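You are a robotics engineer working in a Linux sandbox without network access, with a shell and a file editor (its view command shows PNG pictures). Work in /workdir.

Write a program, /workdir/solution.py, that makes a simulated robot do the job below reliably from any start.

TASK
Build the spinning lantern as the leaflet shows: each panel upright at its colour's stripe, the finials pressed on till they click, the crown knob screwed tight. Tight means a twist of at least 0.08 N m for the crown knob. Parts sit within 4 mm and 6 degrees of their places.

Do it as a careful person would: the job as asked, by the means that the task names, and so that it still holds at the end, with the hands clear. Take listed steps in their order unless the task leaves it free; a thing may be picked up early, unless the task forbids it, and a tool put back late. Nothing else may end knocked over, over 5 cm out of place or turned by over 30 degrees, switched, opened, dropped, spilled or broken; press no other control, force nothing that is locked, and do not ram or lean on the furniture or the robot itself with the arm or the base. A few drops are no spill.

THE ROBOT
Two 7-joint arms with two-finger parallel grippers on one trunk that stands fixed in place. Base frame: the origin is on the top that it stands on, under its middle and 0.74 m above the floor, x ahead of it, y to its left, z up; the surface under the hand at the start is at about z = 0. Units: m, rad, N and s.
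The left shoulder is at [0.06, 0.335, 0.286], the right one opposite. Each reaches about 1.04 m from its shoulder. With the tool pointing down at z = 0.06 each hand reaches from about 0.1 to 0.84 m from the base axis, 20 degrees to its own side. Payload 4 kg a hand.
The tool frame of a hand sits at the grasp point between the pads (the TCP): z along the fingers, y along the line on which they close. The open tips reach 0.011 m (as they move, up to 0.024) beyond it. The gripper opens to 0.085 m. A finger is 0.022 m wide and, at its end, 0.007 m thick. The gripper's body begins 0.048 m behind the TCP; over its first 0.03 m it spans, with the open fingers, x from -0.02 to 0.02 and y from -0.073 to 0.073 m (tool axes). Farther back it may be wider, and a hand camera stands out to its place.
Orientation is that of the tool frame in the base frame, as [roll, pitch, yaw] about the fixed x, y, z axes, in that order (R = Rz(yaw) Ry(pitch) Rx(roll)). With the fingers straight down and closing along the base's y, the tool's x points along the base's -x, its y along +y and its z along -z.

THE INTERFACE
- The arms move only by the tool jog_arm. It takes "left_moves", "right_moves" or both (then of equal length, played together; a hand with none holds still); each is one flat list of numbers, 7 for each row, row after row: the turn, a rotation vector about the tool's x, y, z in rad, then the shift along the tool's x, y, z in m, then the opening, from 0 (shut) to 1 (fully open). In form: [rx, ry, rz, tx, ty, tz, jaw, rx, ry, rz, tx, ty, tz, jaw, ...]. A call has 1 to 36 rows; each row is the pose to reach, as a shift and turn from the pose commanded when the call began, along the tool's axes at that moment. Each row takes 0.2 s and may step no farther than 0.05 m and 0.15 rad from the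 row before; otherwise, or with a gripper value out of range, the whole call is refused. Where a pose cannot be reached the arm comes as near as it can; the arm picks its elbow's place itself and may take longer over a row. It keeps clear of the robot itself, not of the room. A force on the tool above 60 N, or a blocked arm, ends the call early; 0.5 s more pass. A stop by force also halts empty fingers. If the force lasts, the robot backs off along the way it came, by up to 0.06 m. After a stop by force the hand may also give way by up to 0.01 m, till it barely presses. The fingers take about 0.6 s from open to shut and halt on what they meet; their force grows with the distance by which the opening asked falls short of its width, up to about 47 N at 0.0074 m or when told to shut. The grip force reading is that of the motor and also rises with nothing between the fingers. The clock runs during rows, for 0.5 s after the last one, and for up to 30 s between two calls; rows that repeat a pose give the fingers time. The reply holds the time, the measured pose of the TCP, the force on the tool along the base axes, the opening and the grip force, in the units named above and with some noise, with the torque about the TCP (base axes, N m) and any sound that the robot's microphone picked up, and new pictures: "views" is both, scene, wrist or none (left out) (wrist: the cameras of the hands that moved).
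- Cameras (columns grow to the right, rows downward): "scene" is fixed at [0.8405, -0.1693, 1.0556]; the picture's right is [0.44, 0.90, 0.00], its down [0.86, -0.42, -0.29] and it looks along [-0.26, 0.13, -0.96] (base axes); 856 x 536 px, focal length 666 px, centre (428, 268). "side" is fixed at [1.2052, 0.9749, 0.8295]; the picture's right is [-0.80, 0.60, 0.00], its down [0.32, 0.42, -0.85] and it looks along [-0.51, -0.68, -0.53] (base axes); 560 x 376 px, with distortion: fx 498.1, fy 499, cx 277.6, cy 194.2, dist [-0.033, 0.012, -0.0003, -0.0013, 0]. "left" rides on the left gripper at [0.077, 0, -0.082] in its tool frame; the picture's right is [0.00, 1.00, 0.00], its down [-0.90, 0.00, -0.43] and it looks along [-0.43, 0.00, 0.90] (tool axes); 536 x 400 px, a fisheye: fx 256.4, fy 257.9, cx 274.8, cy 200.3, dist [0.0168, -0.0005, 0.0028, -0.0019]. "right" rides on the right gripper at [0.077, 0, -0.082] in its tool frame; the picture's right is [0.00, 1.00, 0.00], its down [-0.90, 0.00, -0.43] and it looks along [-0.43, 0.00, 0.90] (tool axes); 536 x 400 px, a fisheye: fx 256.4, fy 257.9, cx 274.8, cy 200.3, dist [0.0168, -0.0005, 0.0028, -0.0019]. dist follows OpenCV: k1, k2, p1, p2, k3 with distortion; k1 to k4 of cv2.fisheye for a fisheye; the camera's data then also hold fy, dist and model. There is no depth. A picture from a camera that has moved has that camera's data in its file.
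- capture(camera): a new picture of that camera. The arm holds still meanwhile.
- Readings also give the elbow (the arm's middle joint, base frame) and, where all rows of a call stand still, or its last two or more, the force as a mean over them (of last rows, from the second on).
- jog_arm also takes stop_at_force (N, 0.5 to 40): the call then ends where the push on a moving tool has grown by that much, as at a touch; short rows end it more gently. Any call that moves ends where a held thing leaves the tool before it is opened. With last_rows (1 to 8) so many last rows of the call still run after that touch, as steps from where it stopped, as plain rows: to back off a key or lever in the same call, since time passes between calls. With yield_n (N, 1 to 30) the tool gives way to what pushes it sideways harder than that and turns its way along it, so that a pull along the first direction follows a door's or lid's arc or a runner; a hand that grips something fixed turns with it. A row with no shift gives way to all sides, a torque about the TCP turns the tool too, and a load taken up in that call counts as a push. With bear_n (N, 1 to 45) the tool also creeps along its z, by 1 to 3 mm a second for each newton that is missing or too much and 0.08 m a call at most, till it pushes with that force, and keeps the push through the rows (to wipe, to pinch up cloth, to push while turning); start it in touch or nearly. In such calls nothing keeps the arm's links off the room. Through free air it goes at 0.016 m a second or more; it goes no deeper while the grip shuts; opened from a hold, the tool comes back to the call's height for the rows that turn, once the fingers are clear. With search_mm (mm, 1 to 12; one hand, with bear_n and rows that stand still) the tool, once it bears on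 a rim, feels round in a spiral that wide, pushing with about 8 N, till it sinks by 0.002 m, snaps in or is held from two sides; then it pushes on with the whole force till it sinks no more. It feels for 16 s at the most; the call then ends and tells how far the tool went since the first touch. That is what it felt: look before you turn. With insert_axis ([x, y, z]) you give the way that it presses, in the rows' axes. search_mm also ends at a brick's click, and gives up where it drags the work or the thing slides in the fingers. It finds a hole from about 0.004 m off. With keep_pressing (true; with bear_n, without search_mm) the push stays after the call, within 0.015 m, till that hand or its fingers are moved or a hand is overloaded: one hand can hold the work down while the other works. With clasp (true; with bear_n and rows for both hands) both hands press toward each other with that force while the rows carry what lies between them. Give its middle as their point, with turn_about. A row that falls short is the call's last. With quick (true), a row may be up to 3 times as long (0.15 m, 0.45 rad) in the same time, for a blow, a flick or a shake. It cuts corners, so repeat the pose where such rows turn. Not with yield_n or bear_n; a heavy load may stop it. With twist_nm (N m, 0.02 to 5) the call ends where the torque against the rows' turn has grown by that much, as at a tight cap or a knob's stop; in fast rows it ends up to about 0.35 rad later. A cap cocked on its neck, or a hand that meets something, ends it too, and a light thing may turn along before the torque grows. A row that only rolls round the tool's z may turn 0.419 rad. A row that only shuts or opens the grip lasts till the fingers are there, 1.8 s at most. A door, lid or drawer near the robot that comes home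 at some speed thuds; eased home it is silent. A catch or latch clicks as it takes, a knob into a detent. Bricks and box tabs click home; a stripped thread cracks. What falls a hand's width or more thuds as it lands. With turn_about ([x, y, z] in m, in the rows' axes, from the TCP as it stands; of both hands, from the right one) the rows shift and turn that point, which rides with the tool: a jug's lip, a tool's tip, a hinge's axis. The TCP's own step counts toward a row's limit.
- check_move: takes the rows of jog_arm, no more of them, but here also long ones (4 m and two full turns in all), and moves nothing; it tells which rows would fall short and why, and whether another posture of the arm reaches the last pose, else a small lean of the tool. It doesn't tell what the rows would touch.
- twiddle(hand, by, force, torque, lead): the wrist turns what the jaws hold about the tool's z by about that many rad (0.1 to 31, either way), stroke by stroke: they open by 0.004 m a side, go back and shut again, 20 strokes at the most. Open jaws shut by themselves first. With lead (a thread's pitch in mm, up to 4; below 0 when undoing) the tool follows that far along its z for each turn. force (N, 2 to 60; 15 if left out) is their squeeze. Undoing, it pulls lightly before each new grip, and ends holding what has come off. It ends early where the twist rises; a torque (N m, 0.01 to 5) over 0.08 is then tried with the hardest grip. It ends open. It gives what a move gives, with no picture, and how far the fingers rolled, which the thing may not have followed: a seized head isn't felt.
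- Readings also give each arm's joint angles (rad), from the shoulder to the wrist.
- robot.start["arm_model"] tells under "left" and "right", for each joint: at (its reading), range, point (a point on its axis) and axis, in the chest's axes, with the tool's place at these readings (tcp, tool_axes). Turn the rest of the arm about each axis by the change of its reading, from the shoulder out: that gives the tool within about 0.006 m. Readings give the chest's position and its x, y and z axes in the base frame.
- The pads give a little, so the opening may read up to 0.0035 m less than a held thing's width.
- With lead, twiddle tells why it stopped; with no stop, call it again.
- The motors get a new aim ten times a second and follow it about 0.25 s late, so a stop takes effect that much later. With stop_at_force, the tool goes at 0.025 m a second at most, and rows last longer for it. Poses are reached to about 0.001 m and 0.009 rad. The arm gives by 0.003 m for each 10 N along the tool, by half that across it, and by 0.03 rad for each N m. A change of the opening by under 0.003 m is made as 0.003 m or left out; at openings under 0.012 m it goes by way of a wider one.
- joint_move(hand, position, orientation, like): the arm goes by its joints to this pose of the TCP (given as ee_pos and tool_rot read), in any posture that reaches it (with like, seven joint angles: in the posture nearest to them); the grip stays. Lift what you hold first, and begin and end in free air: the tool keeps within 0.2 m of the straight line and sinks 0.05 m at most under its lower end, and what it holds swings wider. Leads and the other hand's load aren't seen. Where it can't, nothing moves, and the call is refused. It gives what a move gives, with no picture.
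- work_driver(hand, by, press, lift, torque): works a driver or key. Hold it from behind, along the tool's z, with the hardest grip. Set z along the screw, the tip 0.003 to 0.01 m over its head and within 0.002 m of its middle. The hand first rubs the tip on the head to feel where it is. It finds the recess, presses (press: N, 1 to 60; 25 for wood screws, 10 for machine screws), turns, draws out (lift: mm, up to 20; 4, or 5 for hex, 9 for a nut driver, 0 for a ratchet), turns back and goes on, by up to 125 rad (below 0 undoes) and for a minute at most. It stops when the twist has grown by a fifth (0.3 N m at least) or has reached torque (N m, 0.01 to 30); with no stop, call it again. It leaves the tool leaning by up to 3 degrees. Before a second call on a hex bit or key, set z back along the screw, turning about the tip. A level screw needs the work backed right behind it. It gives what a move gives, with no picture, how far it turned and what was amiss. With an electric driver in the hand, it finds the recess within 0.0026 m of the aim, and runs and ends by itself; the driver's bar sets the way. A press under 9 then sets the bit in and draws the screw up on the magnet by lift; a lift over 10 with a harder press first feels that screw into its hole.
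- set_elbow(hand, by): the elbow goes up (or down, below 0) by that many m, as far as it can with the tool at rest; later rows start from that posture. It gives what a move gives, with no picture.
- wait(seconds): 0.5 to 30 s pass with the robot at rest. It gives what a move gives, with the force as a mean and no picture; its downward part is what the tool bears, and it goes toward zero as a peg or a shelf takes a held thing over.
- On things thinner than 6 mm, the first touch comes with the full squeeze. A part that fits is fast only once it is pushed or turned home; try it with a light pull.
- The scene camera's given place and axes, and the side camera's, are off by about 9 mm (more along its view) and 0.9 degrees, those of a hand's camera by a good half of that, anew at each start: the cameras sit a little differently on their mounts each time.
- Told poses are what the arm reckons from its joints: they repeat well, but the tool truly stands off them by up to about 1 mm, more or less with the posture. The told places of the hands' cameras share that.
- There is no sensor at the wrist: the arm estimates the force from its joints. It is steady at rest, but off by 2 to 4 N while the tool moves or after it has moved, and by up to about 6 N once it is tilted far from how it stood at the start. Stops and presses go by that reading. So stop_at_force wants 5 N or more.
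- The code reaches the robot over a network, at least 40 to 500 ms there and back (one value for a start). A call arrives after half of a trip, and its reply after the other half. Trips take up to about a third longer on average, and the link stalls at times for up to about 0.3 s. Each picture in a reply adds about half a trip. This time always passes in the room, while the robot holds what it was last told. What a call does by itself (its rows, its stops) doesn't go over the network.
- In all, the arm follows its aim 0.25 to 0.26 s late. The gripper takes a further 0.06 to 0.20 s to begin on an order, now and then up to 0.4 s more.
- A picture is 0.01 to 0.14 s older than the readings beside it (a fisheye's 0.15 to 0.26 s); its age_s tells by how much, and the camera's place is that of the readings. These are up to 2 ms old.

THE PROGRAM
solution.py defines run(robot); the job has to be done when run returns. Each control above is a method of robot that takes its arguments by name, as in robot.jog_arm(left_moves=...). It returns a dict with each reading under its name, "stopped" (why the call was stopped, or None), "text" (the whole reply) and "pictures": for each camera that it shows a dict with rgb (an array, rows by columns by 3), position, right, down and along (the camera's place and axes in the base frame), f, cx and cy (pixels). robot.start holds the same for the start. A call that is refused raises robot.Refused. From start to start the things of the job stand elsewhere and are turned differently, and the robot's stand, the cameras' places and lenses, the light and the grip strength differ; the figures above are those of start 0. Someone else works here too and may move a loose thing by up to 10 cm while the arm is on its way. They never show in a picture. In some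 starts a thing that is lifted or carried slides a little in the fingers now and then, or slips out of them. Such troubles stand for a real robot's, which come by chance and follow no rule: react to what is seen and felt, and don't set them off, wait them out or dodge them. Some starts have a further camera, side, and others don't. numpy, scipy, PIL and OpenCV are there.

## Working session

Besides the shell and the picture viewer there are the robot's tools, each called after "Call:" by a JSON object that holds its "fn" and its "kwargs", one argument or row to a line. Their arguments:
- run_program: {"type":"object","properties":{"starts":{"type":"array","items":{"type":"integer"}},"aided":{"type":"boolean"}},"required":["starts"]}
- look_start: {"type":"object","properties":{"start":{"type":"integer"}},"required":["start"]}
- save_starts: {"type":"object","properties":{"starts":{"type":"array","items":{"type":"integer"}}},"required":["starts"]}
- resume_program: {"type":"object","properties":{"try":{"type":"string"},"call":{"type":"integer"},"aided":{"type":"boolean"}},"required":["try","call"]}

Start 0 reads:
time: 0.0
left_ee_pos: [0.4414, 0.1294, 0.2729]
left_tool_rot: [3.142, 0.0, 3.141]
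left_ft_force: [0.0, 0.0, 0.0]
left_moment: [0.0, 0.0, 0.0]
left_finger_gap: 0.0852
left_gripper_force: 0.0
left_joint angles: [0.014, 0.403, -0.675, 1.562, 0.26, 1.269, 2.412]
left_elbow: [0.2209, 0.3339, 0.6738]
right_ee_pos: [0.4235, -0.1801, 0.3377]
right_tool_rot: [3.14, 0.002, 3.142]
right_ft_force: [0.0, 0.0, 0.0]
right_moment: [0.0, 0.0, 0.0]
right_finger_gap: 0.0852
right_gripper_force: 0.1
right_joint angles: [-0.346, 0.346, -1.028, 1.513, 0.297, 1.447, 2.45]
right_elbow: [0.1861, -0.3851, 0.6838]
chest position: [0.0002, -0.0, 0.2857]
chest axes: [[1.0, 0.0, 0.0], [0.0, 1.0, 0.0], [0.0, 0.0, 1.0]]
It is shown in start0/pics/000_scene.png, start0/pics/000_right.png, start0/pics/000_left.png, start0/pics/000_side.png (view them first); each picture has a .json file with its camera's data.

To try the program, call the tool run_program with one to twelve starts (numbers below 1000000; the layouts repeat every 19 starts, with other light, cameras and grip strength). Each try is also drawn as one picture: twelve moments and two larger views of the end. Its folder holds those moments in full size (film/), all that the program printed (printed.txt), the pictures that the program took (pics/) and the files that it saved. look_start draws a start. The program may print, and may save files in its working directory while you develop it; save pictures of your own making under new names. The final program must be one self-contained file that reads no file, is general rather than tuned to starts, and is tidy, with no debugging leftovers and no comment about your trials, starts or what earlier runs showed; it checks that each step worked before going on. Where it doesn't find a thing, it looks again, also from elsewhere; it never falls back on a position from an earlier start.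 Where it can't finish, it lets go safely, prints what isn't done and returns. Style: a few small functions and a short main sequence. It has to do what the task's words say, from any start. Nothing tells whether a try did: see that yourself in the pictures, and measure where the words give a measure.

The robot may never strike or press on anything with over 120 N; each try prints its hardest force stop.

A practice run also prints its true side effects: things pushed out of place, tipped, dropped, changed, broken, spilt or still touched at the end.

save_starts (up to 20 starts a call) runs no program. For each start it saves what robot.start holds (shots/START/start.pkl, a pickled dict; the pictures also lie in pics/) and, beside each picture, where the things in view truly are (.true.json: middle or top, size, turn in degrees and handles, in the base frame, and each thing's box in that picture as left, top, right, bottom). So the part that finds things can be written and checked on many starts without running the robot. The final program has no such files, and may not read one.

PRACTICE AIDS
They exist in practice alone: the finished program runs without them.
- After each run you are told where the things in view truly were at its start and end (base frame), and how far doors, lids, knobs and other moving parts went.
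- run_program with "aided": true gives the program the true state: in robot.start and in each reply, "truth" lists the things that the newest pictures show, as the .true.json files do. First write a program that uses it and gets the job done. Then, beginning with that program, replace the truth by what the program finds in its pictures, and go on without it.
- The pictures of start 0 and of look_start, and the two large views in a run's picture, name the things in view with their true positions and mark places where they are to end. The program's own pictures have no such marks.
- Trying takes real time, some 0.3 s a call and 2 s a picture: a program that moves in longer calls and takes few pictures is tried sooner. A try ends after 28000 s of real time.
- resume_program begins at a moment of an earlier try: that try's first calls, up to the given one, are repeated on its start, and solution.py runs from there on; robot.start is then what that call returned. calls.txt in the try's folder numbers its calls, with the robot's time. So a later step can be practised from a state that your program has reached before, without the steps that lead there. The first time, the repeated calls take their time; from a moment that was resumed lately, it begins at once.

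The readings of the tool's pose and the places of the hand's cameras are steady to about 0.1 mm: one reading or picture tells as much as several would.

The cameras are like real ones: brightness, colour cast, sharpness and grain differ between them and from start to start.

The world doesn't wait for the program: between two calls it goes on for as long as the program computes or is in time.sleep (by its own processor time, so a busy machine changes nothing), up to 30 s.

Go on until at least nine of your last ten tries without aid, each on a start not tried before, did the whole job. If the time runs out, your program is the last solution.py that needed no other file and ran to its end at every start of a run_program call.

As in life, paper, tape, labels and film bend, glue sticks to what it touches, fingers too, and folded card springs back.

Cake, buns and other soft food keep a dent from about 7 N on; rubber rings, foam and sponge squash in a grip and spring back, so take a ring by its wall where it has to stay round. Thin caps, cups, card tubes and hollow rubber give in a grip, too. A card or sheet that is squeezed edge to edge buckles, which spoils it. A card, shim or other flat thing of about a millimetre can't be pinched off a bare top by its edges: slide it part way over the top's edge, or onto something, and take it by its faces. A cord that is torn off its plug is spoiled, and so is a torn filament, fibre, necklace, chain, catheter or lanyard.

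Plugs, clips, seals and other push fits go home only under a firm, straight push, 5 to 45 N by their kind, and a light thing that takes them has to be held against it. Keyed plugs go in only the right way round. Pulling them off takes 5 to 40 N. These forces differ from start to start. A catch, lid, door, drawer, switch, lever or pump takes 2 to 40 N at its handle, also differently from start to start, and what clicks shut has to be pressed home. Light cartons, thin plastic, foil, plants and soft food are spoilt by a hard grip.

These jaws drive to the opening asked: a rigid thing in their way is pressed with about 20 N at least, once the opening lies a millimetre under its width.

```bash
cd /workdir; ls -laR . | head -50; cat start0/pics/*.json; nproc; free -g; python3 -c "import cv2, scipy, numpy; print(cv2.__version__, scipy.__version__, numpy.__version__)"; pip list 2>/dev/null
```

```text
.:
total 16
drwxr-xr-x  4 agent agent 4096 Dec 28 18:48 .
drwxr-xr-x 22 root  root  4096 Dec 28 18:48 ..
drwxr-xr-x  2 agent agent 4096 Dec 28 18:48 pics
drwxr-xr-x  3 agent agent 4096 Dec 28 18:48 start0

./pics:
total 8
drwxr-xr-x 2 agent agent 4096 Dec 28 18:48 .
drwxr-xr-x 4 agent agent 4096 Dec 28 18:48 ..

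./start0:
total 12
drwxr-xr-x 3 agent agent 4096 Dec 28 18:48 .
drwxr-xr-x 4 agent agent 4096 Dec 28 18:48 ..
drwxr-xr-x 2 agent agent 4096 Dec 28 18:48 pics

./start0/pics:
total 1888
drwxr-xr-x 2 agent agent   4096 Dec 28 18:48 .
drwxr-xr-x 3 agent agent   4096 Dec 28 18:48 ..
-rw-r--r-- 1 agent agent    272 Jan  1  1970 000_left.json
-rw-r--r-- 1 agent agent 366056 Jan  1  1970 000_left.png
-rw-r--r-- 1 agent agent    273 Jan  1  1970 000_right.json
-rw-r--r-- 1 agent agent 340932 Jan  1  1970 000_right.png
-rw-r--r-- 1 agent agent    194 Jan  1  1970 000_scene.json
-rw-r--r-- 1 agent agent 793515 Jan  1  1970 000_scene.png
-rw-r--r-- 1 agent agent    276 Jan  1  1970 000_side.json
-rw-r--r-- 1 agent agent 398718 Jan  1  1970 000_side.png
{"position": [0.3646, 0.1296, 0.3543], "right": [0.0001, 1.0, 0.0006], "down": [0.9027, -0.0003, 0.4305], "along": [0.4305, 0.0005, -0.9027], "f": 256.4, "cx": 274.8, "cy": 200.3, "fy": 257.9, "dist": [0.0168, -0.0005, 0.0028, -0.0019], "model": "fisheye", "age_s": 0.207}{"position": [0.3471, -0.1807, 0.4192], "right": [0.0005, 1.0, 0.0019], "down": [0.9022, -0.0014, 0.4314], "along": [0.4314, 0.0015, -0.9022], "f": 256.4, "cx": 274.8, "cy": 200.3, "fy": 257.9, "dist": [0.0168, -0.0005, 0.0028, -0.0019], "model": "fisheye", "age_s": 0.233}{"position": [0.8405, -0.1693, 1.0556], "right": [0.4391, 0.8985, 0.0], "down": [0.8594, -0.42, -0.2916], "along": [-0.262, 0.128, -0.9565], "f": 665.7, "cx": 428.0, "cy": 268.0, "age_s": 0.095}{"position": [1.2052, 0.9749, 0.8295], "right": [-0.8029, 0.5961, 0.0], "down": [0.3153, 0.4247, -0.8487], "along": [-0.5059, -0.6814, -0.5289], "f": 498.1, "cx": 277.6, "cy": 194.2, "fy": 499.0, "dist": [-0.033, 0.012, -0.0003, -0.0013, 0], "model": "radial", "age_s": 0.083}2
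               total        used        free      shared  buff/cache   available
Mem:               3           0           3           0           0           3
Swap:              0           0           0
4.12.0 1.16.1 2.3.5
```

View /workdir/start0/pics/000_scene.png

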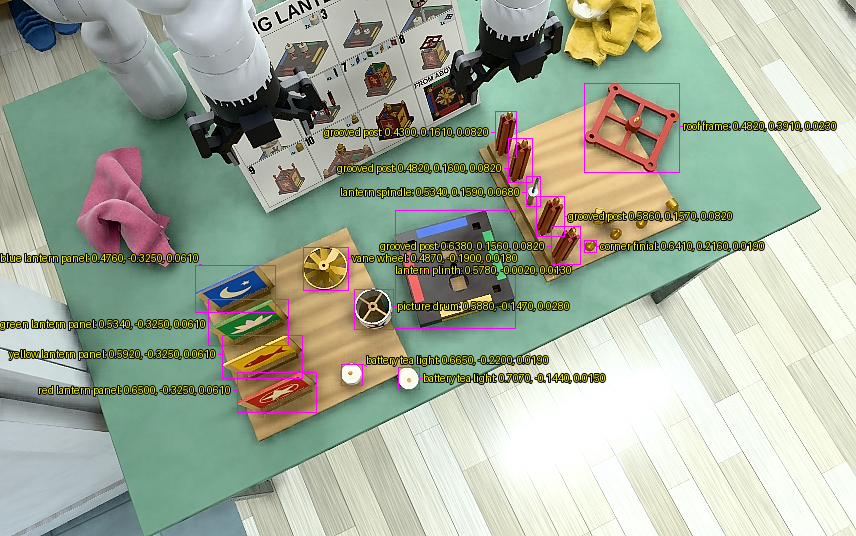

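View /workdir/start0/pics/000_right.png

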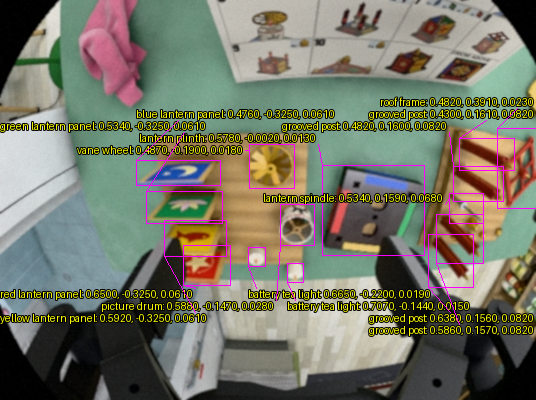

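View /workdir/start0/pics/000_left.png

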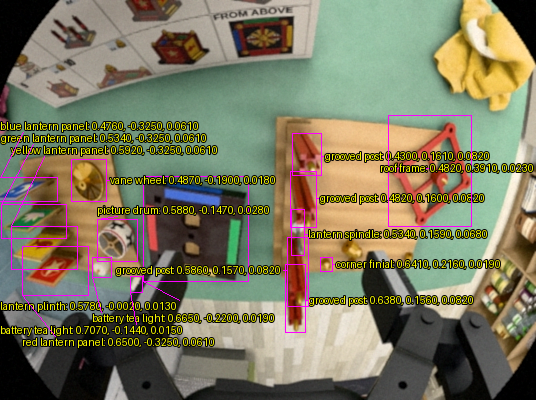

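View /workdir/start0/pics/000_side.png

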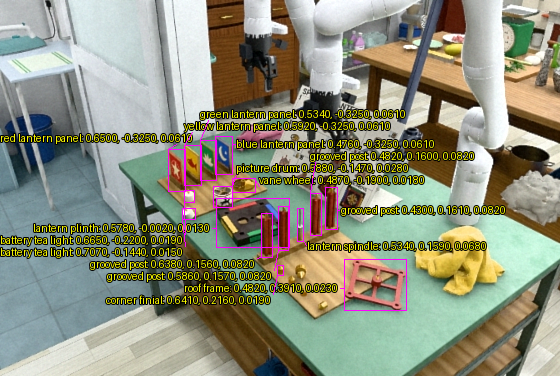

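Call:
{"fn": "save_starts", "kwargs": {
  "starts": [0,1,2,3,4,5,6,7,8,9,10,11,12,13,14,15,16,17,18]
}}

```text
shots/0: start.pkl, pics/000_scene.true.json, pics/000_right.true.json, pics/000_left.true.json, pics/000_side.true.json
shots/1: start.pkl, pics/000_scene.true.json, pics/000_right.true.json, pics/000_left.true.json, pics/000_side.true.json
shots/2: start.pkl, pics/000_scene.true.json, pics/000_right.true.json, pics/000_left.true.json, pics/000_side.true.json
shots/3: start.pkl, pics/000_scene.true.json, pics/000_right.true.json, pics/000_left.true.json, pics/000_side.true.json
shots/4: start.pkl, pics/000_scene.true.json, pics/000_right.true.json, pics/000_left.true.json, pics/000_side.true.json
shots/5: start.pkl, pics/000_scene.true.json, pics/000_right.true.json, pics/000_left.true.json, pics/000_side.true.json
shots/6: start.pkl, pics/000_scene.true.json, pics/000_right.true.json, pics/000_left.true.json, pics/000_side.true.json
shots/7: start.pkl, pics/000_scene.true.json, pics/000_right.true.json, pics/000_left.true.json, pics/000_side.true.json
shots/8: start.pkl, pics/000_scene.true.json, pics/000_right.true.json, pics/000_left.true.json, pics/000_side.true.json
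shots/9: start.pkl, pics/000_scene.true.json, pics/000_right.true.json, pics/000_left.true.json, pics/000_side.true.json
shots/10: start.pkl, pics/000_scene.true.json, pics/000_right.true.json, pics/000_left.true.json, pics/000_side.true.json
shots/11: start.pkl, pics/000_scene.true.json, pics/000_right.true.json, pics/000_left.true.json, pics/000_side.true.json
shots/12: start.pkl, pics/000_scene.true.json, pics/000_right.true.json, pics/000_left.true.json, pics/000_side.true.json
shots/13: start.pkl, pics/000_scene.true.json, pics/000_right.true.json, pics/000_left.true.json, pics/000_side.true.json
shots/14: start.pkl, pics/000_scene.true.json, pics/000_right.true.json, pics/000_left.true.json, pics/000_side.true.json
shots/15: start.pkl, pics/000_scene.true.json, pics/000_right.true.json, pics/000_left.true.json, pics/000_side.true.json
shots/16: start.pkl, pics/000_scene.true.json, pics/000_right.true.json, pics/000_left.true.json, pics/000_side.true.json
shots/17: start.pkl, pics/000_scene.true.json, pics/000_right.true.json, pics/000_left.true.json, pics/000_side.true.json
shots/18: start.pkl, pics/000_scene.true.json, pics/000_right.true.json, pics/000_left.true.json, pics/000_side.true.json
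```

```bash
cd /workdir; ls -la . shots shots/0 shots/0/pics; cat shots/0/pics/000_scene.true.json; python3 -c "
import pickle
d=pickle.load(open('shots/0/start.pkl','rb'))
for k,v in d.items():
    if k=='pictures':
        for c,p in v.items(): print(c,{a:(b if a!='rgb' else b.shape) for a,b in p.items()})
    else: print(k,v)
"
```

```text
.:
total 20
drwxr-xr-x  5 agent agent 4096 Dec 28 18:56 .
drwxr-xr-x 22 root  root  4096 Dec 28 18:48 ..
drwxr-xr-x  2 agent agent 4096 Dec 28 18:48 pics
drwxr-xr-x 21 agent agent 4096 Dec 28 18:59 shots
drwxr-xr-x  3 agent agent 4096 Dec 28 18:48 start0

shots:
total 84
drwxr-xr-x 21 agent agent 4096 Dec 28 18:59 .
drwxr-xr-x  5 agent agent 4096 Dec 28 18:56 ..
drwxr-xr-x  3 agent agent 4096 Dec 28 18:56 0
drwxr-xr-x  3 agent agent 4096 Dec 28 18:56 1
drwxr-xr-x  3 agent agent 4096 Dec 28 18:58 10
drwxr-xr-x  3 agent agent 4096 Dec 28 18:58 11
drwxr-xr-x  3 agent agent 4096 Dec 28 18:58 12
drwxr-xr-x  3 agent agent 4096 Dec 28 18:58 13
drwxr-xr-x  3 agent agent 4096 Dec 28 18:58 14
drwxr-xr-x  3 agent agent 4096 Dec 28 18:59 15
drwxr-xr-x  3 agent agent 4096 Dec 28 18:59 16
drwxr-xr-x  3 agent agent 4096 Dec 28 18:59 17
drwxr-xr-x  3 agent agent 4096 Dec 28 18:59 18
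drwxr-xr-x  3 agent agent 4096 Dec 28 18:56 2
drwxr-xr-x  3 agent agent 4096 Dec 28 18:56 3
drwxr-xr-x  3 agent agent 4096 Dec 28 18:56 4
drwxr-xr-x  3 agent agent 4096 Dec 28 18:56 5
drwxr-xr-x  3 agent agent 4096 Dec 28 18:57 6
drwxr-xr-x  3 agent agent 4096 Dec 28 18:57 7
drwxr-xr-x  3 agent agent 4096 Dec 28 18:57 8
drwxr-xr-x  3 agent agent 4096 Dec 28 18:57 9

shots/0:
total 3236
drwxr-xr-x  3 agent agent    4096 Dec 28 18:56 .
drwxr-xr-x 21 agent agent    4096 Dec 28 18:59 ..
drwxr-xr-x  2 agent agent    4096 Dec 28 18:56 pics
-rw-r--r--  1 agent agent 3299859 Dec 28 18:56 start.pkl

shots/0/pics:
total 1844
drwxr-xr-x 2 agent agent   4096 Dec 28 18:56 .
drwxr-xr-x 3 agent agent   4096 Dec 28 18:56 ..
-rw-r--r-- 1 agent agent    272 Jan  1  1970 000_left.json
-rw-r--r-- 1 agent agent 352399 Jan  1  1970 000_left.png
-rw-r--r-- 1 agent agent   2815 Jan  1  1970 000_left.true.json
-rw-r--r-- 1 agent agent    273 Jan  1  1970 000_right.json
-rw-r--r-- 1 agent agent 328178 Jan  1  1970 000_right.png
-rw-r--r-- 1 agent agent   2797 Jan  1  1970 000_right.true.json
-rw-r--r-- 1 agent agent    194 Jan  1  1970 000_scene.json
-rw-r--r-- 1 agent agent 762544 Jan  1  1970 000_scene.png
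-rw-r--r-- 1 agent agent   2825 Jan  1  1970 000_scene.true.json
-rw-r--r-- 1 agent agent    276 Jan  1  1970 000_side.json
-rw-r--r-- 1 agent agent 390590 Jan  1  1970 000_side.png
-rw-r--r-- 1 agent agent   2826 Jan  1  1970 000_side.true.json
{"time_s": 0.0, "things": [{"name": "lantern plinth", "centre": [0.578, -0.002, 0.013], "size": [0.156, 0.156, 0.026], "yaw": -10.0, "tilt": 0, "foot_top_z": [0.0, 0.026], "box": [395, 210, 515, 328]}, {"name": "battery tea light", "centre": [0.665, -0.22, 0.019], "size": [0.03, 0.03, 0.022], "yaw": 90.0, "tilt": 0, "foot_top_z": [0.008, 0.03], "box": [341, 364, 362, 385]}, {"name": "battery tea light", "centre": [0.707, -0.144, 0.015], "size": [0.03, 0.03, 0.022], "yaw": 28.0, "tilt": 20, "foot_top_z": [-0.002, 0.032], "box": [398, 367, 419, 389]}, {"name": "lantern spindle", "centre": [0.534, 0.159, 0.068], "size": [0.016, 0.016, 0.119], "yaw": 89.0, "tilt": 0, "foot_top_z": [0.008, 0.127], "box": [526, 176, 540, 206]}, {"name": "picture drum", "centre": [0.588, -0.147, 0.028], "size": [0.057, 0.054, 0.04], "yaw": -58.0, "tilt": 0, "foot_top_z": [0.008, 0.048], "box": [354, 289, 393, 329]}, {"name": "vane wheel", "centre": [0.487, -0.19, 0.018], "size": [0.074, 0.071, 0.02], "yaw": 90.0, "tilt": 0, "foot_top_z": [0.008, 0.028], "box": [303, 247, 348, 290]}, {"name": "grooved post", "centre": [0.638, 0.156, 0.082], "size": [0.018, 0.018, 0.143], "yaw": 89.0, "tilt": 0, "foot_top_z": [0.01, 0.153], "box": [551, 226, 580, 264]}, {"name": "grooved post", "centre": [0.586, 0.157, 0.082], "size": [0.018, 0.018, 0.143], "yaw": 89.0, "tilt": 0, "foot_top_z": [0.01, 0.153], "box": [536, 196, 564, 236]}, {"name": "grooved post", "centre": [0.482, 0.16, 0.082], "size": [0.018, 0.018, 0.143], "yaw": 89.0, "tilt": 0, "foot_top_z": [0.01, 0.153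], "box": [508, 138, 532, 182]}, {"name": "grooved post", "centre": [0.43, 0.161, 0.082], "size": [0.018, 0.018, 0.143], "yaw": 89.0, "tilt": 0, "foot_top_z": [0.01, 0.153], "box": [495, 111, 516, 157]}, {"name": "red lantern panel", "centre": [0.65, -0.325, 0.061], "size": [0.098, 0.003, 0.105], "yaw": 90.0, "tilt": 2, "foot_top_z": [0.008, 0.113], "box": [237, 372, 316, 412]}, {"name": "yellow lantern panel", "centre": [0.592, -0.325, 0.061], "size": [0.098, 0.003, 0.105], "yaw": 90.0, "tilt": 2, "foot_top_z": [0.008, 0.113], "box": [222, 335, 302, 378]}, {"name": "green lantern panel", "centre": [0.534, -0.325, 0.061], "size": [0.098, 0.003, 0.105], "yaw": 90.0, "tilt": 2, "foot_top_z": [0.008, 0.113], "box": [208, 299, 288, 345]}, {"name": "blue lantern panel", "centre": [0.476, -0.325, 0.061], "size": [0.098, 0.003, 0.105], "yaw": 90.0, "tilt": 2, "foot_top_z": [0.008, 0.113], "box": [195, 265, 275, 312]}, {"name": "roof frame", "centre": [0.482, 0.391, 0.023], "size": [0.133, 0.133, 0.03], "yaw": -143.0, "tilt": 5, "foot_top_z": [0.0, 0.046], "box": [584, 83, 679, 172]}, {"name": "corner finial", "centre": [0.641, 0.216, 0.019], "size": [0.016, 0.016, 0.022], "yaw": 89.0, "tilt": 0, "foot_top_z": [0.008, 0.03], "box": [584, 240, 596, 252]}]}stopped None
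text time: 0.0
left_ee_pos: [0.4414, 0.1294, 0.2729]
left_tool_rot: [3.142, 0.0, 3.141]
left_ft_force: [0.0, 0.0, 0.0]
left_moment: [0.0, 0.0, 0.0]
left_finger_gap: 0.0852
left_gripper_force: 0.0
left_joint angles: [0.014, 0.403, -0.675, 1.562, 0.26, 1.269, 2.412]
left_elbow: [0.2209, 0.3339, 0.6738]
right_ee_pos: [0.4235, -0.1801, 0.3377]
right_tool_rot: [3.14, 0.002, 3.142]
right_ft_force: [0.0, 0.0, 0.0]
right_moment: [0.0, 0.0, 0.0]
right_finger_gap: 0.0852
right_gripper_force: 0.1
right_joint angles: [-0.346, 0.346, -1.028, 1.513, 0.297, 1.447, 2.45]
right_elbow: [0.1861, -0.3851, 0.6838]
chest position: [0.0002, -0.0, 0.2857]
chest axes: [[1.0, 0.0, 0.0], [0.0, 1.0, 0.0], [0.0, 0.0, 1.0]]
time 0.0
left_ee_pos [0.4414, 0.1294, 0.2729]
left_tool_rot [3.142, 0.0, 3.141]
left_ft_force [0.0, 0.0, 0.0]
left_moment [0.0, 0.0, 0.0]
left_finger_gap 0.0852
left_gripper_force 0.0
left_joint angles [0.014, 0.403, -0.675, 1.562, 0.26, 1.269, 2.412]
left_elbow [0.2209, 0.3339, 0.6738]
right_ee_pos [0.4235, -0.1801, 0.3377]
right_tool_rot [3.14, 0.002, 3.142]
right_ft_force [0.0, 0.0, 0.0]
right_moment [0.0, 0.0, 0.0]
right_finger_gap 0.0852
right_gripper_force 0.1
right_joint angles [-0.346, 0.346, -1.028, 1.513, 0.297, 1.447, 2.45]
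right_elbow [0.1861, -0.3851, 0.6838]
chest position [0.0002, -0.0, 0.2857]
chest axes [[1.0, 0.0, 0.0], [0.0, 1.0, 0.0], [0.0, 0.0, 1.0]]
scene {'position': array([ 0.8405, -0.1693,  1.0556]), 'right': array([0.4391, 0.8985, 0.    ]), 'down': array([ 0.8594, -0.42  , -0.2916]), 'along': array([-0.262 ,  0.128 , -0.9565]), 'f': 665.7, 'cx': 428.0, 'cy': 268.0, 'age_s': 0.095, 'rgb': (536, 856, 3)}
right {'position': array([ 0.3471, -0.1807,  0.4192]), 'right': array([5.0e-04, 1.0e+00, 1.9e-03]), 'down': array([ 0.9022, -0.0014,  0.4314]), 'along': array([ 0.4314,  0.0015, -0.9022]), 'f': 256.4, 'cx': 274.8, 'cy': 200.3, 'fy': 257.9, 'dist': array([ 0.0168, -0.0005,  0.0028, -0.0019]), 'model': 'fisheye', 'age_s': 0.233, 'rgb': (400, 536, 3)}
left {'position': array([0.3646, 0.1296, 0.3543]), 'right': array([1.e-04, 1.e+00, 6.e-04]), 'down': array([ 9.027e-01, -3.000e-04,  4.305e-01]), 'along': array([ 4.305e-01,  5.000e-04, -9.027e-01]), 'f': 256.4, 'cx': 274.8, 'cy': 200.3, 'fy': 257.9, 'dist': array([ 0.0168, -0.0005,  0.0028, -0.0019]), 'model': 'fisheye', 'age_s': 0.207, 'rgb': (400, 536, 3)}
side {'position': array([1.2052, 0.9749, 0.8295]), 'right': array([-0.8029,  0.5961,  0.    ]), 'down': array([ 0.3153,  0.4247, -0.8487]), 'along': array([-0.5059, -0.6814, -0.5289]), 'f': 498.1, 'cx': 277.6, 'cy': 194.2, 'fy': 499.0, 'dist': array([-0.033 ,  0.012 , -0.0003, -0.0013,  0.    ]), 'model': 'radial', 'age_s': 0.083, 'rgb': (376, 560, 3)}
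arm_model {'left': {'at': [0.01449, 0.403, -0.67597, 1.56155, 0.25988, 1.26868, 2.41239], 'range': [[-3.05433, 3.05433], [-2.19911, 2.19911], [-3.05433, 3.05433], [0.03491, 2.53073], [-3.05433, 3.05433], [-2.04204, 2.04204], [-3.05433, 3.05433]], 'point': [[0.06, 0.33, -0.1283], [0.0601, 0.3354, 0.0], [0.1427, 0.3405, 0.1936], [0.2214, 0.3344, 0.3887], [0.3661, 0.1969, 0.3282], [0.4414, 0.1294, 0.2967], [0.4413, 0.1293, 0.1293]], 'axis': [[0.0, 0.0, -1.0], [0.0145, 0.9999, 0.0], [0.3921, -0.0057, 0.9199], [0.5868, 0.7717, -0.2454], [0.7121, -0.636, -0.2974], [0.6662, 0.7458, -0.0001], [0.0001, -0.0001, -1.0]], 'slides': [False, False, False, False, False, False, False], 'tcp': [0.4413, 0.1293, -0.0128], 'tool_axes': [[-1.0, -0.0001, -0.0001], [-0.0001, 1.0, -0.0001], [0.0001, -0.0001, -1.0]]}, 'right': {'at': [-0.34592, 0.34575, -1.02713, 1.51337, 0.29636, 1.44775, 2.45044], 'range': [[-3.05433, 3.05433], [-2.19911, 2.19911], [-3.05433, 3.05433], [0.03491, 2.53073], [-3.05433, 3.05433], [-2.04204, 2.04204], [-3.05433, 3.05433]], 'point': [[0.06, -0.33, -0.1283], [0.0582, -0.3351, 0.0], [0.1231, -0.3652, 0.198], [0.1865, -0.3846, 0.3977], [0.3422, -0.2479, 0.3743], [0.4231, -0.1807, 0.3615], [0.4232, -0.1804, 0.1941]], 'axis': [[0.0, 0.0, 1.0], [0.339, 0.9408, 0.0], [-0.3189, 0.1149, -0.9408], [-0.5822, 0.7596, 0.2901], [-0.765, -0.6326, 0.1211], [-0.6372, 0.7707, 0.0002], [-0.0012, -0.0013, 1.0]], 'slides': [False, False, False, False, False, False, False], 'tcp': [0.4234, -0.1802, 0.052], 'tool_axes': [[-1.0, 0.0003, -0.0012], [0.0003, 1.0, 0.0013], [0.0012, 0.0013, -1.0]]}}
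```

```bash
cd /workdir; python3 -c "
import cv2, numpy as np
ims=[cv2.imread(f'shots/{i}/pics/000_scene.png') for i in range(19)]
print([im.shape for im in ims])
ims=[cv2.resize(im,(856,536)) for im in ims]
for i,im in enumerate(ims): cv2.putText(im,str(i),(10,40),0,1.4,(0,0,255),3)
ims.append(ims[0]*0)
for k in range(0,20,4):
    g=np.vstack([np.hstack(ims[k:k+2]),np.hstack(ims[k+2:k+4])])
    cv2.imwrite(f'/tmp/m{k//4}.png',g)
"; for i in $(seq 0 18); do cat shots/$i/pics/000_scene.json; echo; done; for i in $(seq 0 18); do cat shots/$i/pics/000_left.json; echo; done
```

```text
[(536, 856, 3), (536, 856, 3), (536, 856, 3), (536, 856, 3), (536, 856, 3), (536, 856, 3), (536, 856, 3), (536, 856, 3), (536, 856, 3), (536, 856, 3), (536, 856, 3), (536, 856, 3), (536, 856, 3), (536, 856, 3), (536, 856, 3), (536, 856, 3), (536, 856, 3), (536, 856, 3), (536, 856, 3)]
{"position": [0.8405, -0.1693, 1.0556], "right": [0.4391, 0.8985, 0.0], "down": [0.8594, -0.42, -0.2916], "along": [-0.262, 0.128, -0.9565], "f": 665.7, "cx": 428.0, "cy": 268.0, "age_s": 0.095}
{"position": [0.6897, 0.095, 1.1319], "right": [-0.3396, 0.9406, 0.0], "down": [0.9369, 0.3382, -0.0889], "along": [-0.0836, -0.0302, -0.996], "f": 691.4, "cx": 428.0, "cy": 268.0, "age_s": 0.022}
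{"position": [0.8323, -0.122, 1.0497], "right": [0.3478, 0.9376, 0.0], "down": [0.9013, -0.3343, -0.2754], "along": [-0.2582, 0.0958, -0.9613], "f": 660.3, "cx": 428.0, "cy": 268.0, "age_s": 0.04}
{"position": [0.8289, -0.0551, 1.026], "right": [0.1544, 0.988, 0.0], "down": [0.953, -0.1489, -0.2637], "along": [-0.2606, 0.0407, -0.9646], "f": 712.2, "cx": 428.0, "cy": 268.0, "age_s": 0.04}
{"position": [0.7912, -0.0581, 1.0528], "right": [-0.023, 0.9997, 0.0], "down": [0.9814, 0.0225, -0.1906], "along": [-0.1905, -0.0044, -0.9817], "f": 707.2, "cx": 428.0, "cy": 268.0, "age_s": 0.065}
{"position": [0.8986, 0.0373, 0.9962], "right": [-0.2815, 0.9596, 0.0], "down": [0.8884, 0.2606, -0.378], "along": [-0.3627, -0.1064, -0.9258], "f": 671.9, "cx": 428.0, "cy": 268.0, "age_s": 0.021}
{"position": [0.8251, 0.0796, 1.075], "right": [-0.0986, 0.9951, 0.0], "down": [0.9664, 0.0958, -0.2384], "along": [-0.2373, -0.0235, -0.9712], "f": 736.3, "cx": 428.0, "cy": 268.0, "age_s": 0.083}
{"position": [0.6639, 0.0508, 1.0761], "right": [-0.2009, 0.9796, 0.0], "down": [0.9729, 0.1995, -0.1166], "along": [-0.1142, -0.0234, -0.9932], "f": 736.3, "cx": 428.0, "cy": 268.0, "age_s": 0.127}
{"position": [0.8077, 0.0418, 1.0845], "right": [0.0844, 0.9964, 0.0], "down": [0.978, -0.0829, -0.1913], "along": [-0.1906, 0.0162, -0.9815], "f": 694.9, "cx": 428.0, "cy": 268.0, "age_s": 0.028}
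{"position": [0.7901, 0.2075, 1.0639], "right": [-0.4139, 0.9103, 0.0], "down": [0.8799, 0.4001, -0.2564], "along": [-0.2334, -0.1061, -0.9666], "f": 736.3, "cx": 428.0, "cy": 268.0, "age_s": 0.124}
{"position": [0.8361, 0.1027, 1.0771], "right": [-0.1937, 0.9811, 0.0], "down": [0.9264, 0.1829, -0.3292], "along": [-0.3229, -0.0638, -0.9443], "f": 709.7, "cx": 428.0, "cy": 268.0, "age_s": 0.06}
{"position": [0.846, 0.1522, 1.0615], "right": [-0.4603, 0.8878, 0.0], "down": [0.8447, 0.438, -0.3075], "along": [-0.273, -0.1416, -0.9515], "f": 702.4, "cx": 428.0, "cy": 268.0, "age_s": 0.041}
{"position": [0.9248, -0.0373, 1.0552], "right": [0.1576, 0.9875, 0.0], "down": [0.9333, -0.1489, -0.3266], "along": [-0.3226, 0.0515, -0.9452], "f": 736.3, "cx": 428.0, "cy": 268.0, "age_s": 0.028}
{"position": [0.7461, 0.2324, 1.1101], "right": [-0.4596, 0.8881, 0.0], "down": [0.8659, 0.4482, -0.2223], "along": [-0.1974, -0.1022, -0.975], "f": 719.1, "cx": 428.0, "cy": 268.0, "age_s": 0.115}
{"position": [0.903, 0.1056, 1.0742], "right": [-0.3708, 0.9287, 0.0], "down": [0.8729, 0.3485, -0.3415], "along": [-0.3171, -0.1266, -0.9399], "f": 736.3, "cx": 428.0, "cy": 268.0, "age_s": 0.106}
{"position": [0.86, 0.1499, 1.0605], "right": [-0.4273, 0.9041, 0.0], "down": [0.8532, 0.4033, -0.3308], "along": [-0.2991, -0.1414, -0.9437], "f": 736.3, "cx": 428.0, "cy": 268.0, "age_s": 0.132}
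{"position": [0.9456, -0.0734, 1.0385], "right": [0.1387, 0.9903, 0.0], "down": [0.916, -0.1283, -0.3801], "along": [-0.3765, 0.0527, -0.9249], "f": 736.3, "cx": 428.0, "cy": 268.0, "age_s": 0.083}
{"position": [0.671, 0.038, 1.4529], "right": [-0.6501, 0.7598, 0.0], "down": [0.7554, 0.6464, -0.1073], "along": [-0.0815, -0.0697, -0.9942], "f": 736.3, "cx": 428.0, "cy": 268.0, "age_s": 0.127}
{"position": [0.8074, -0.0921, 1.0842], "right": [0.209, 0.9779, 0.0], "down": [0.9584, -0.2048, -0.1988], "along": [-0.1944, 0.0415, -0.98], "f": 680.9, "cx": 428.0, "cy": 268.0, "age_s": 0.112}
{"position": [0.3646, 0.1296, 0.3543], "right": [0.0001, 1.0, 0.0006], "down": [0.9027, -0.0003, 0.4305], "along": [0.4305, 0.0005, -0.9027], "f": 256.4, "cx": 274.8, "cy": 200.3, "fy": 257.9, "dist": [0.0168, -0.0005, 0.0028, -0.0019], "model": "fisheye", "age_s": 0.207}
{"position": [0.4075, 0.2467, 0.4102], "right": [0.001, 1.0, -0.0002], "down": [0.9025, -0.0009, 0.4307], "along": [0.4307, -0.0006, -0.9025], "f": 256.4, "cx": 274.8, "cy": 200.3, "fy": 257.9, "dist": [0.0168, -0.0005, 0.0028, -0.0019], "model": "fisheye", "age_s": 0.242}
{"position": [0.4177, 0.2247, 0.3686], "right": [0.0005, 1.0, -0.0014], "down": [0.903, 0.0001, 0.4297], "along": [0.4297, -0.0014, -0.903], "f": 256.4, "cx": 274.8, "cy": 200.3, "fy": 257.9, "dist": [0.0168, -0.0005, 0.0028, -0.0019], "model": "fisheye", "age_s": 0.171}
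{"position": [0.3543, 0.1621, 0.3859], "right": [0.001, 1.0, 0.0], "down": [0.9007, -0.0009, 0.4345], "along": [0.4345, -0.0004, -0.9007], "f": 256.4, "cx": 274.8, "cy": 200.3, "fy": 257.9, "dist": [0.0168, -0.0005, 0.0028, -0.0019], "model": "fisheye", "age_s": 0.192}
{"position": [0.3981, 0.2654, 0.3496], "right": [0.0002, 1.0, 0.0018], "down": [0.9029, -0.001, 0.4301], "along": [0.4301, 0.0016, -0.9029], "f": 256.4, "cx": 274.8, "cy": 200.3, "fy": 257.9, "dist": [0.0168, -0.0005, 0.0028, -0.0019], "model": "fisheye", "age_s": 0.186}
{"position": [0.3344, 0.2052, 0.3914], "right": [-0.0005, 1.0, 0.0019], "down": [0.903, -0.0004, 0.4295], "along": [0.4295, 0.0019, -0.903], "f": 256.4, "cx": 274.8, "cy": 200.3, "fy": 257.9, "dist": [0.0168, -0.0005, 0.0028, -0.0019], "model": "fisheye", "age_s": 0.239}
{"position": [0.3454, 0.1812, 0.3769], "right": [0.0011, 1.0, 0.001], "down": [0.9027, -0.0014, 0.4304], "along": [0.4304, 0.0004, -0.9027], "f": 256.4, "cx": 274.8, "cy": 200.3, "fy": 257.9, "dist": [0.0168, -0.0005, 0.0028, -0.0019], "model": "fisheye", "age_s": 0.16}
{"position": [0.4028, 0.2546, 0.3687], "right": [0.0008, 1.0, 0.0003], "down": [0.9022, -0.0009, 0.4313], "along": [0.4313, -0.0001, -0.9022], "f": 256.4, "cx": 274.8, "cy": 200.3, "fy": 257.9, "dist": [0.0168, -0.0005, 0.0028, -0.0019], "model": "fisheye", "age_s": 0.164}
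{"position": [0.3914, 0.2753, 0.3407], "right": [-0.0036, 1.0, -0.0009], "down": [0.9035, 0.0037, 0.4285], "along": [0.4285, 0.0007, -0.9035], "f": 256.4, "cx": 274.8, "cy": 200.3, "fy": 257.9, "dist": [0.0168, -0.0005, 0.0028, -0.0019], "model": "fisheye", "age_s": 0.195}
{"position": [0.4167, 0.3049, 0.4317], "right": [-0.0006, 1.0, -0.0021], "down": [0.9026, 0.0014, 0.4305], "along": [0.4305, -0.0016, -0.9026], "f": 256.4, "cx": 274.8, "cy": 200.3, "fy": 257.9, "dist": [0.0168, -0.0005, 0.0028, -0.0019], "model": "fisheye", "age_s": 0.207}
{"position": [0.4488, 0.3208, 0.3546], "right": [-0.0006, 1.0, 0.0001], "down": [0.9025, 0.0006, 0.4308], "along": [0.4308, 0.0003, -0.9025], "f": 256.4, "cx": 274.8, "cy": 200.3, "fy": 257.9, "dist": [0.0168, -0.0005, 0.0028, -0.0019], "model": "fisheye", "age_s": 0.206}
{"position": [0.3539, 0.1619, 0.4219], "right": [0.0003, 1.0, 0.0012], "down": [0.9031, -0.0007, 0.4295], "along": [0.4295, 0.0009, -0.9031], "f": 256.4, "cx": 274.8, "cy": 200.3, "fy": 257.9, "dist": [0.0168, -0.0005, 0.0028, -0.0019], "model": "fisheye", "age_s": 0.202}
{"position": [0.4456, 0.2409, 0.343], "right": [0.0013, 1.0, 0.0008], "down": [0.9035, -0.0016, 0.4284], "along": [0.4284, 0.0001, -0.9035], "f": 256.4, "cx": 274.8, "cy": 200.3, "fy": 257.9, "dist": [0.0168, -0.0005, 0.0028, -0.0019], "model": "fisheye", "age_s": 0.198}
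{"position": [0.2973, 0.2664, 0.4344], "right": [-0.0013, 1.0, -0.0002], "down": [0.9027, 0.0013, 0.4303], "along": [0.4303, 0.0004, -0.9027], "f": 256.4, "cx": 274.8, "cy": 200.3, "fy": 257.9, "dist": [0.0168, -0.0005, 0.0028, -0.0019], "model": "fisheye", "age_s": 0.17}
{"position": [0.3549, 0.1579, 0.4277], "right": [0.002, 1.0, 0.0007], "down": [0.9028, -0.0021, 0.4299], "along": [0.4299, -0.0003, -0.9028], "f": 256.4, "cx": 274.8, "cy": 200.3, "fy": 257.9, "dist": [0.0168, -0.0005, 0.0028, -0.0019], "model": "fisheye", "age_s": 0.201}
{"position": [0.354, 0.1612, 0.3682], "right": [0.0, 1.0, -0.0006], "down": [0.9027, 0.0002, 0.4302], "along": [0.4302, -0.0005, -0.9027], "f": 256.4, "cx": 274.8, "cy": 200.3, "fy": 257.9, "dist": [0.0168, -0.0005, 0.0028, -0.0019], "model": "fisheye", "age_s": 0.205}
{"position": [0.3579, 0.1515, 0.3866], "right": [0.0009, 1.0, 0.001], "down": [0.9028, -0.0012, 0.4301], "along": [0.4301, 0.0004, -0.9028], "f": 256.4, "cx": 274.8, "cy": 200.3, "fy": 257.9, "dist": [0.0168, -0.0005, 0.0028, -0.0019], "model": "fisheye", "age_s": 0.174}
{"position": [0.3422, 0.189, 0.4029], "right": [0.002, 1.0, -0.0004], "down": [0.9029, -0.0015, 0.4299], "along": [0.4299, -0.0012, -0.9029], "f": 256.4, "cx": 274.8, "cy": 200.3, "fy": 257.9, "dist": [0.0168, -0.0005, 0.0028, -0.0019], "model": "fisheye", "age_s": 0.237}
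{"position": [0.4257, 0.2073, 0.3536], "right": [-0.001, 1.0, 0.0026], "down": [0.9023, -0.0002, 0.4311], "along": [0.4311, 0.0028, -0.9023], "f": 256.4, "cx": 274.8, "cy": 200.3, "fy": 257.9, "dist": [0.0168, -0.0005, 0.0028, -0.0019], "model": "fisheye", "age_s": 0.175}
```

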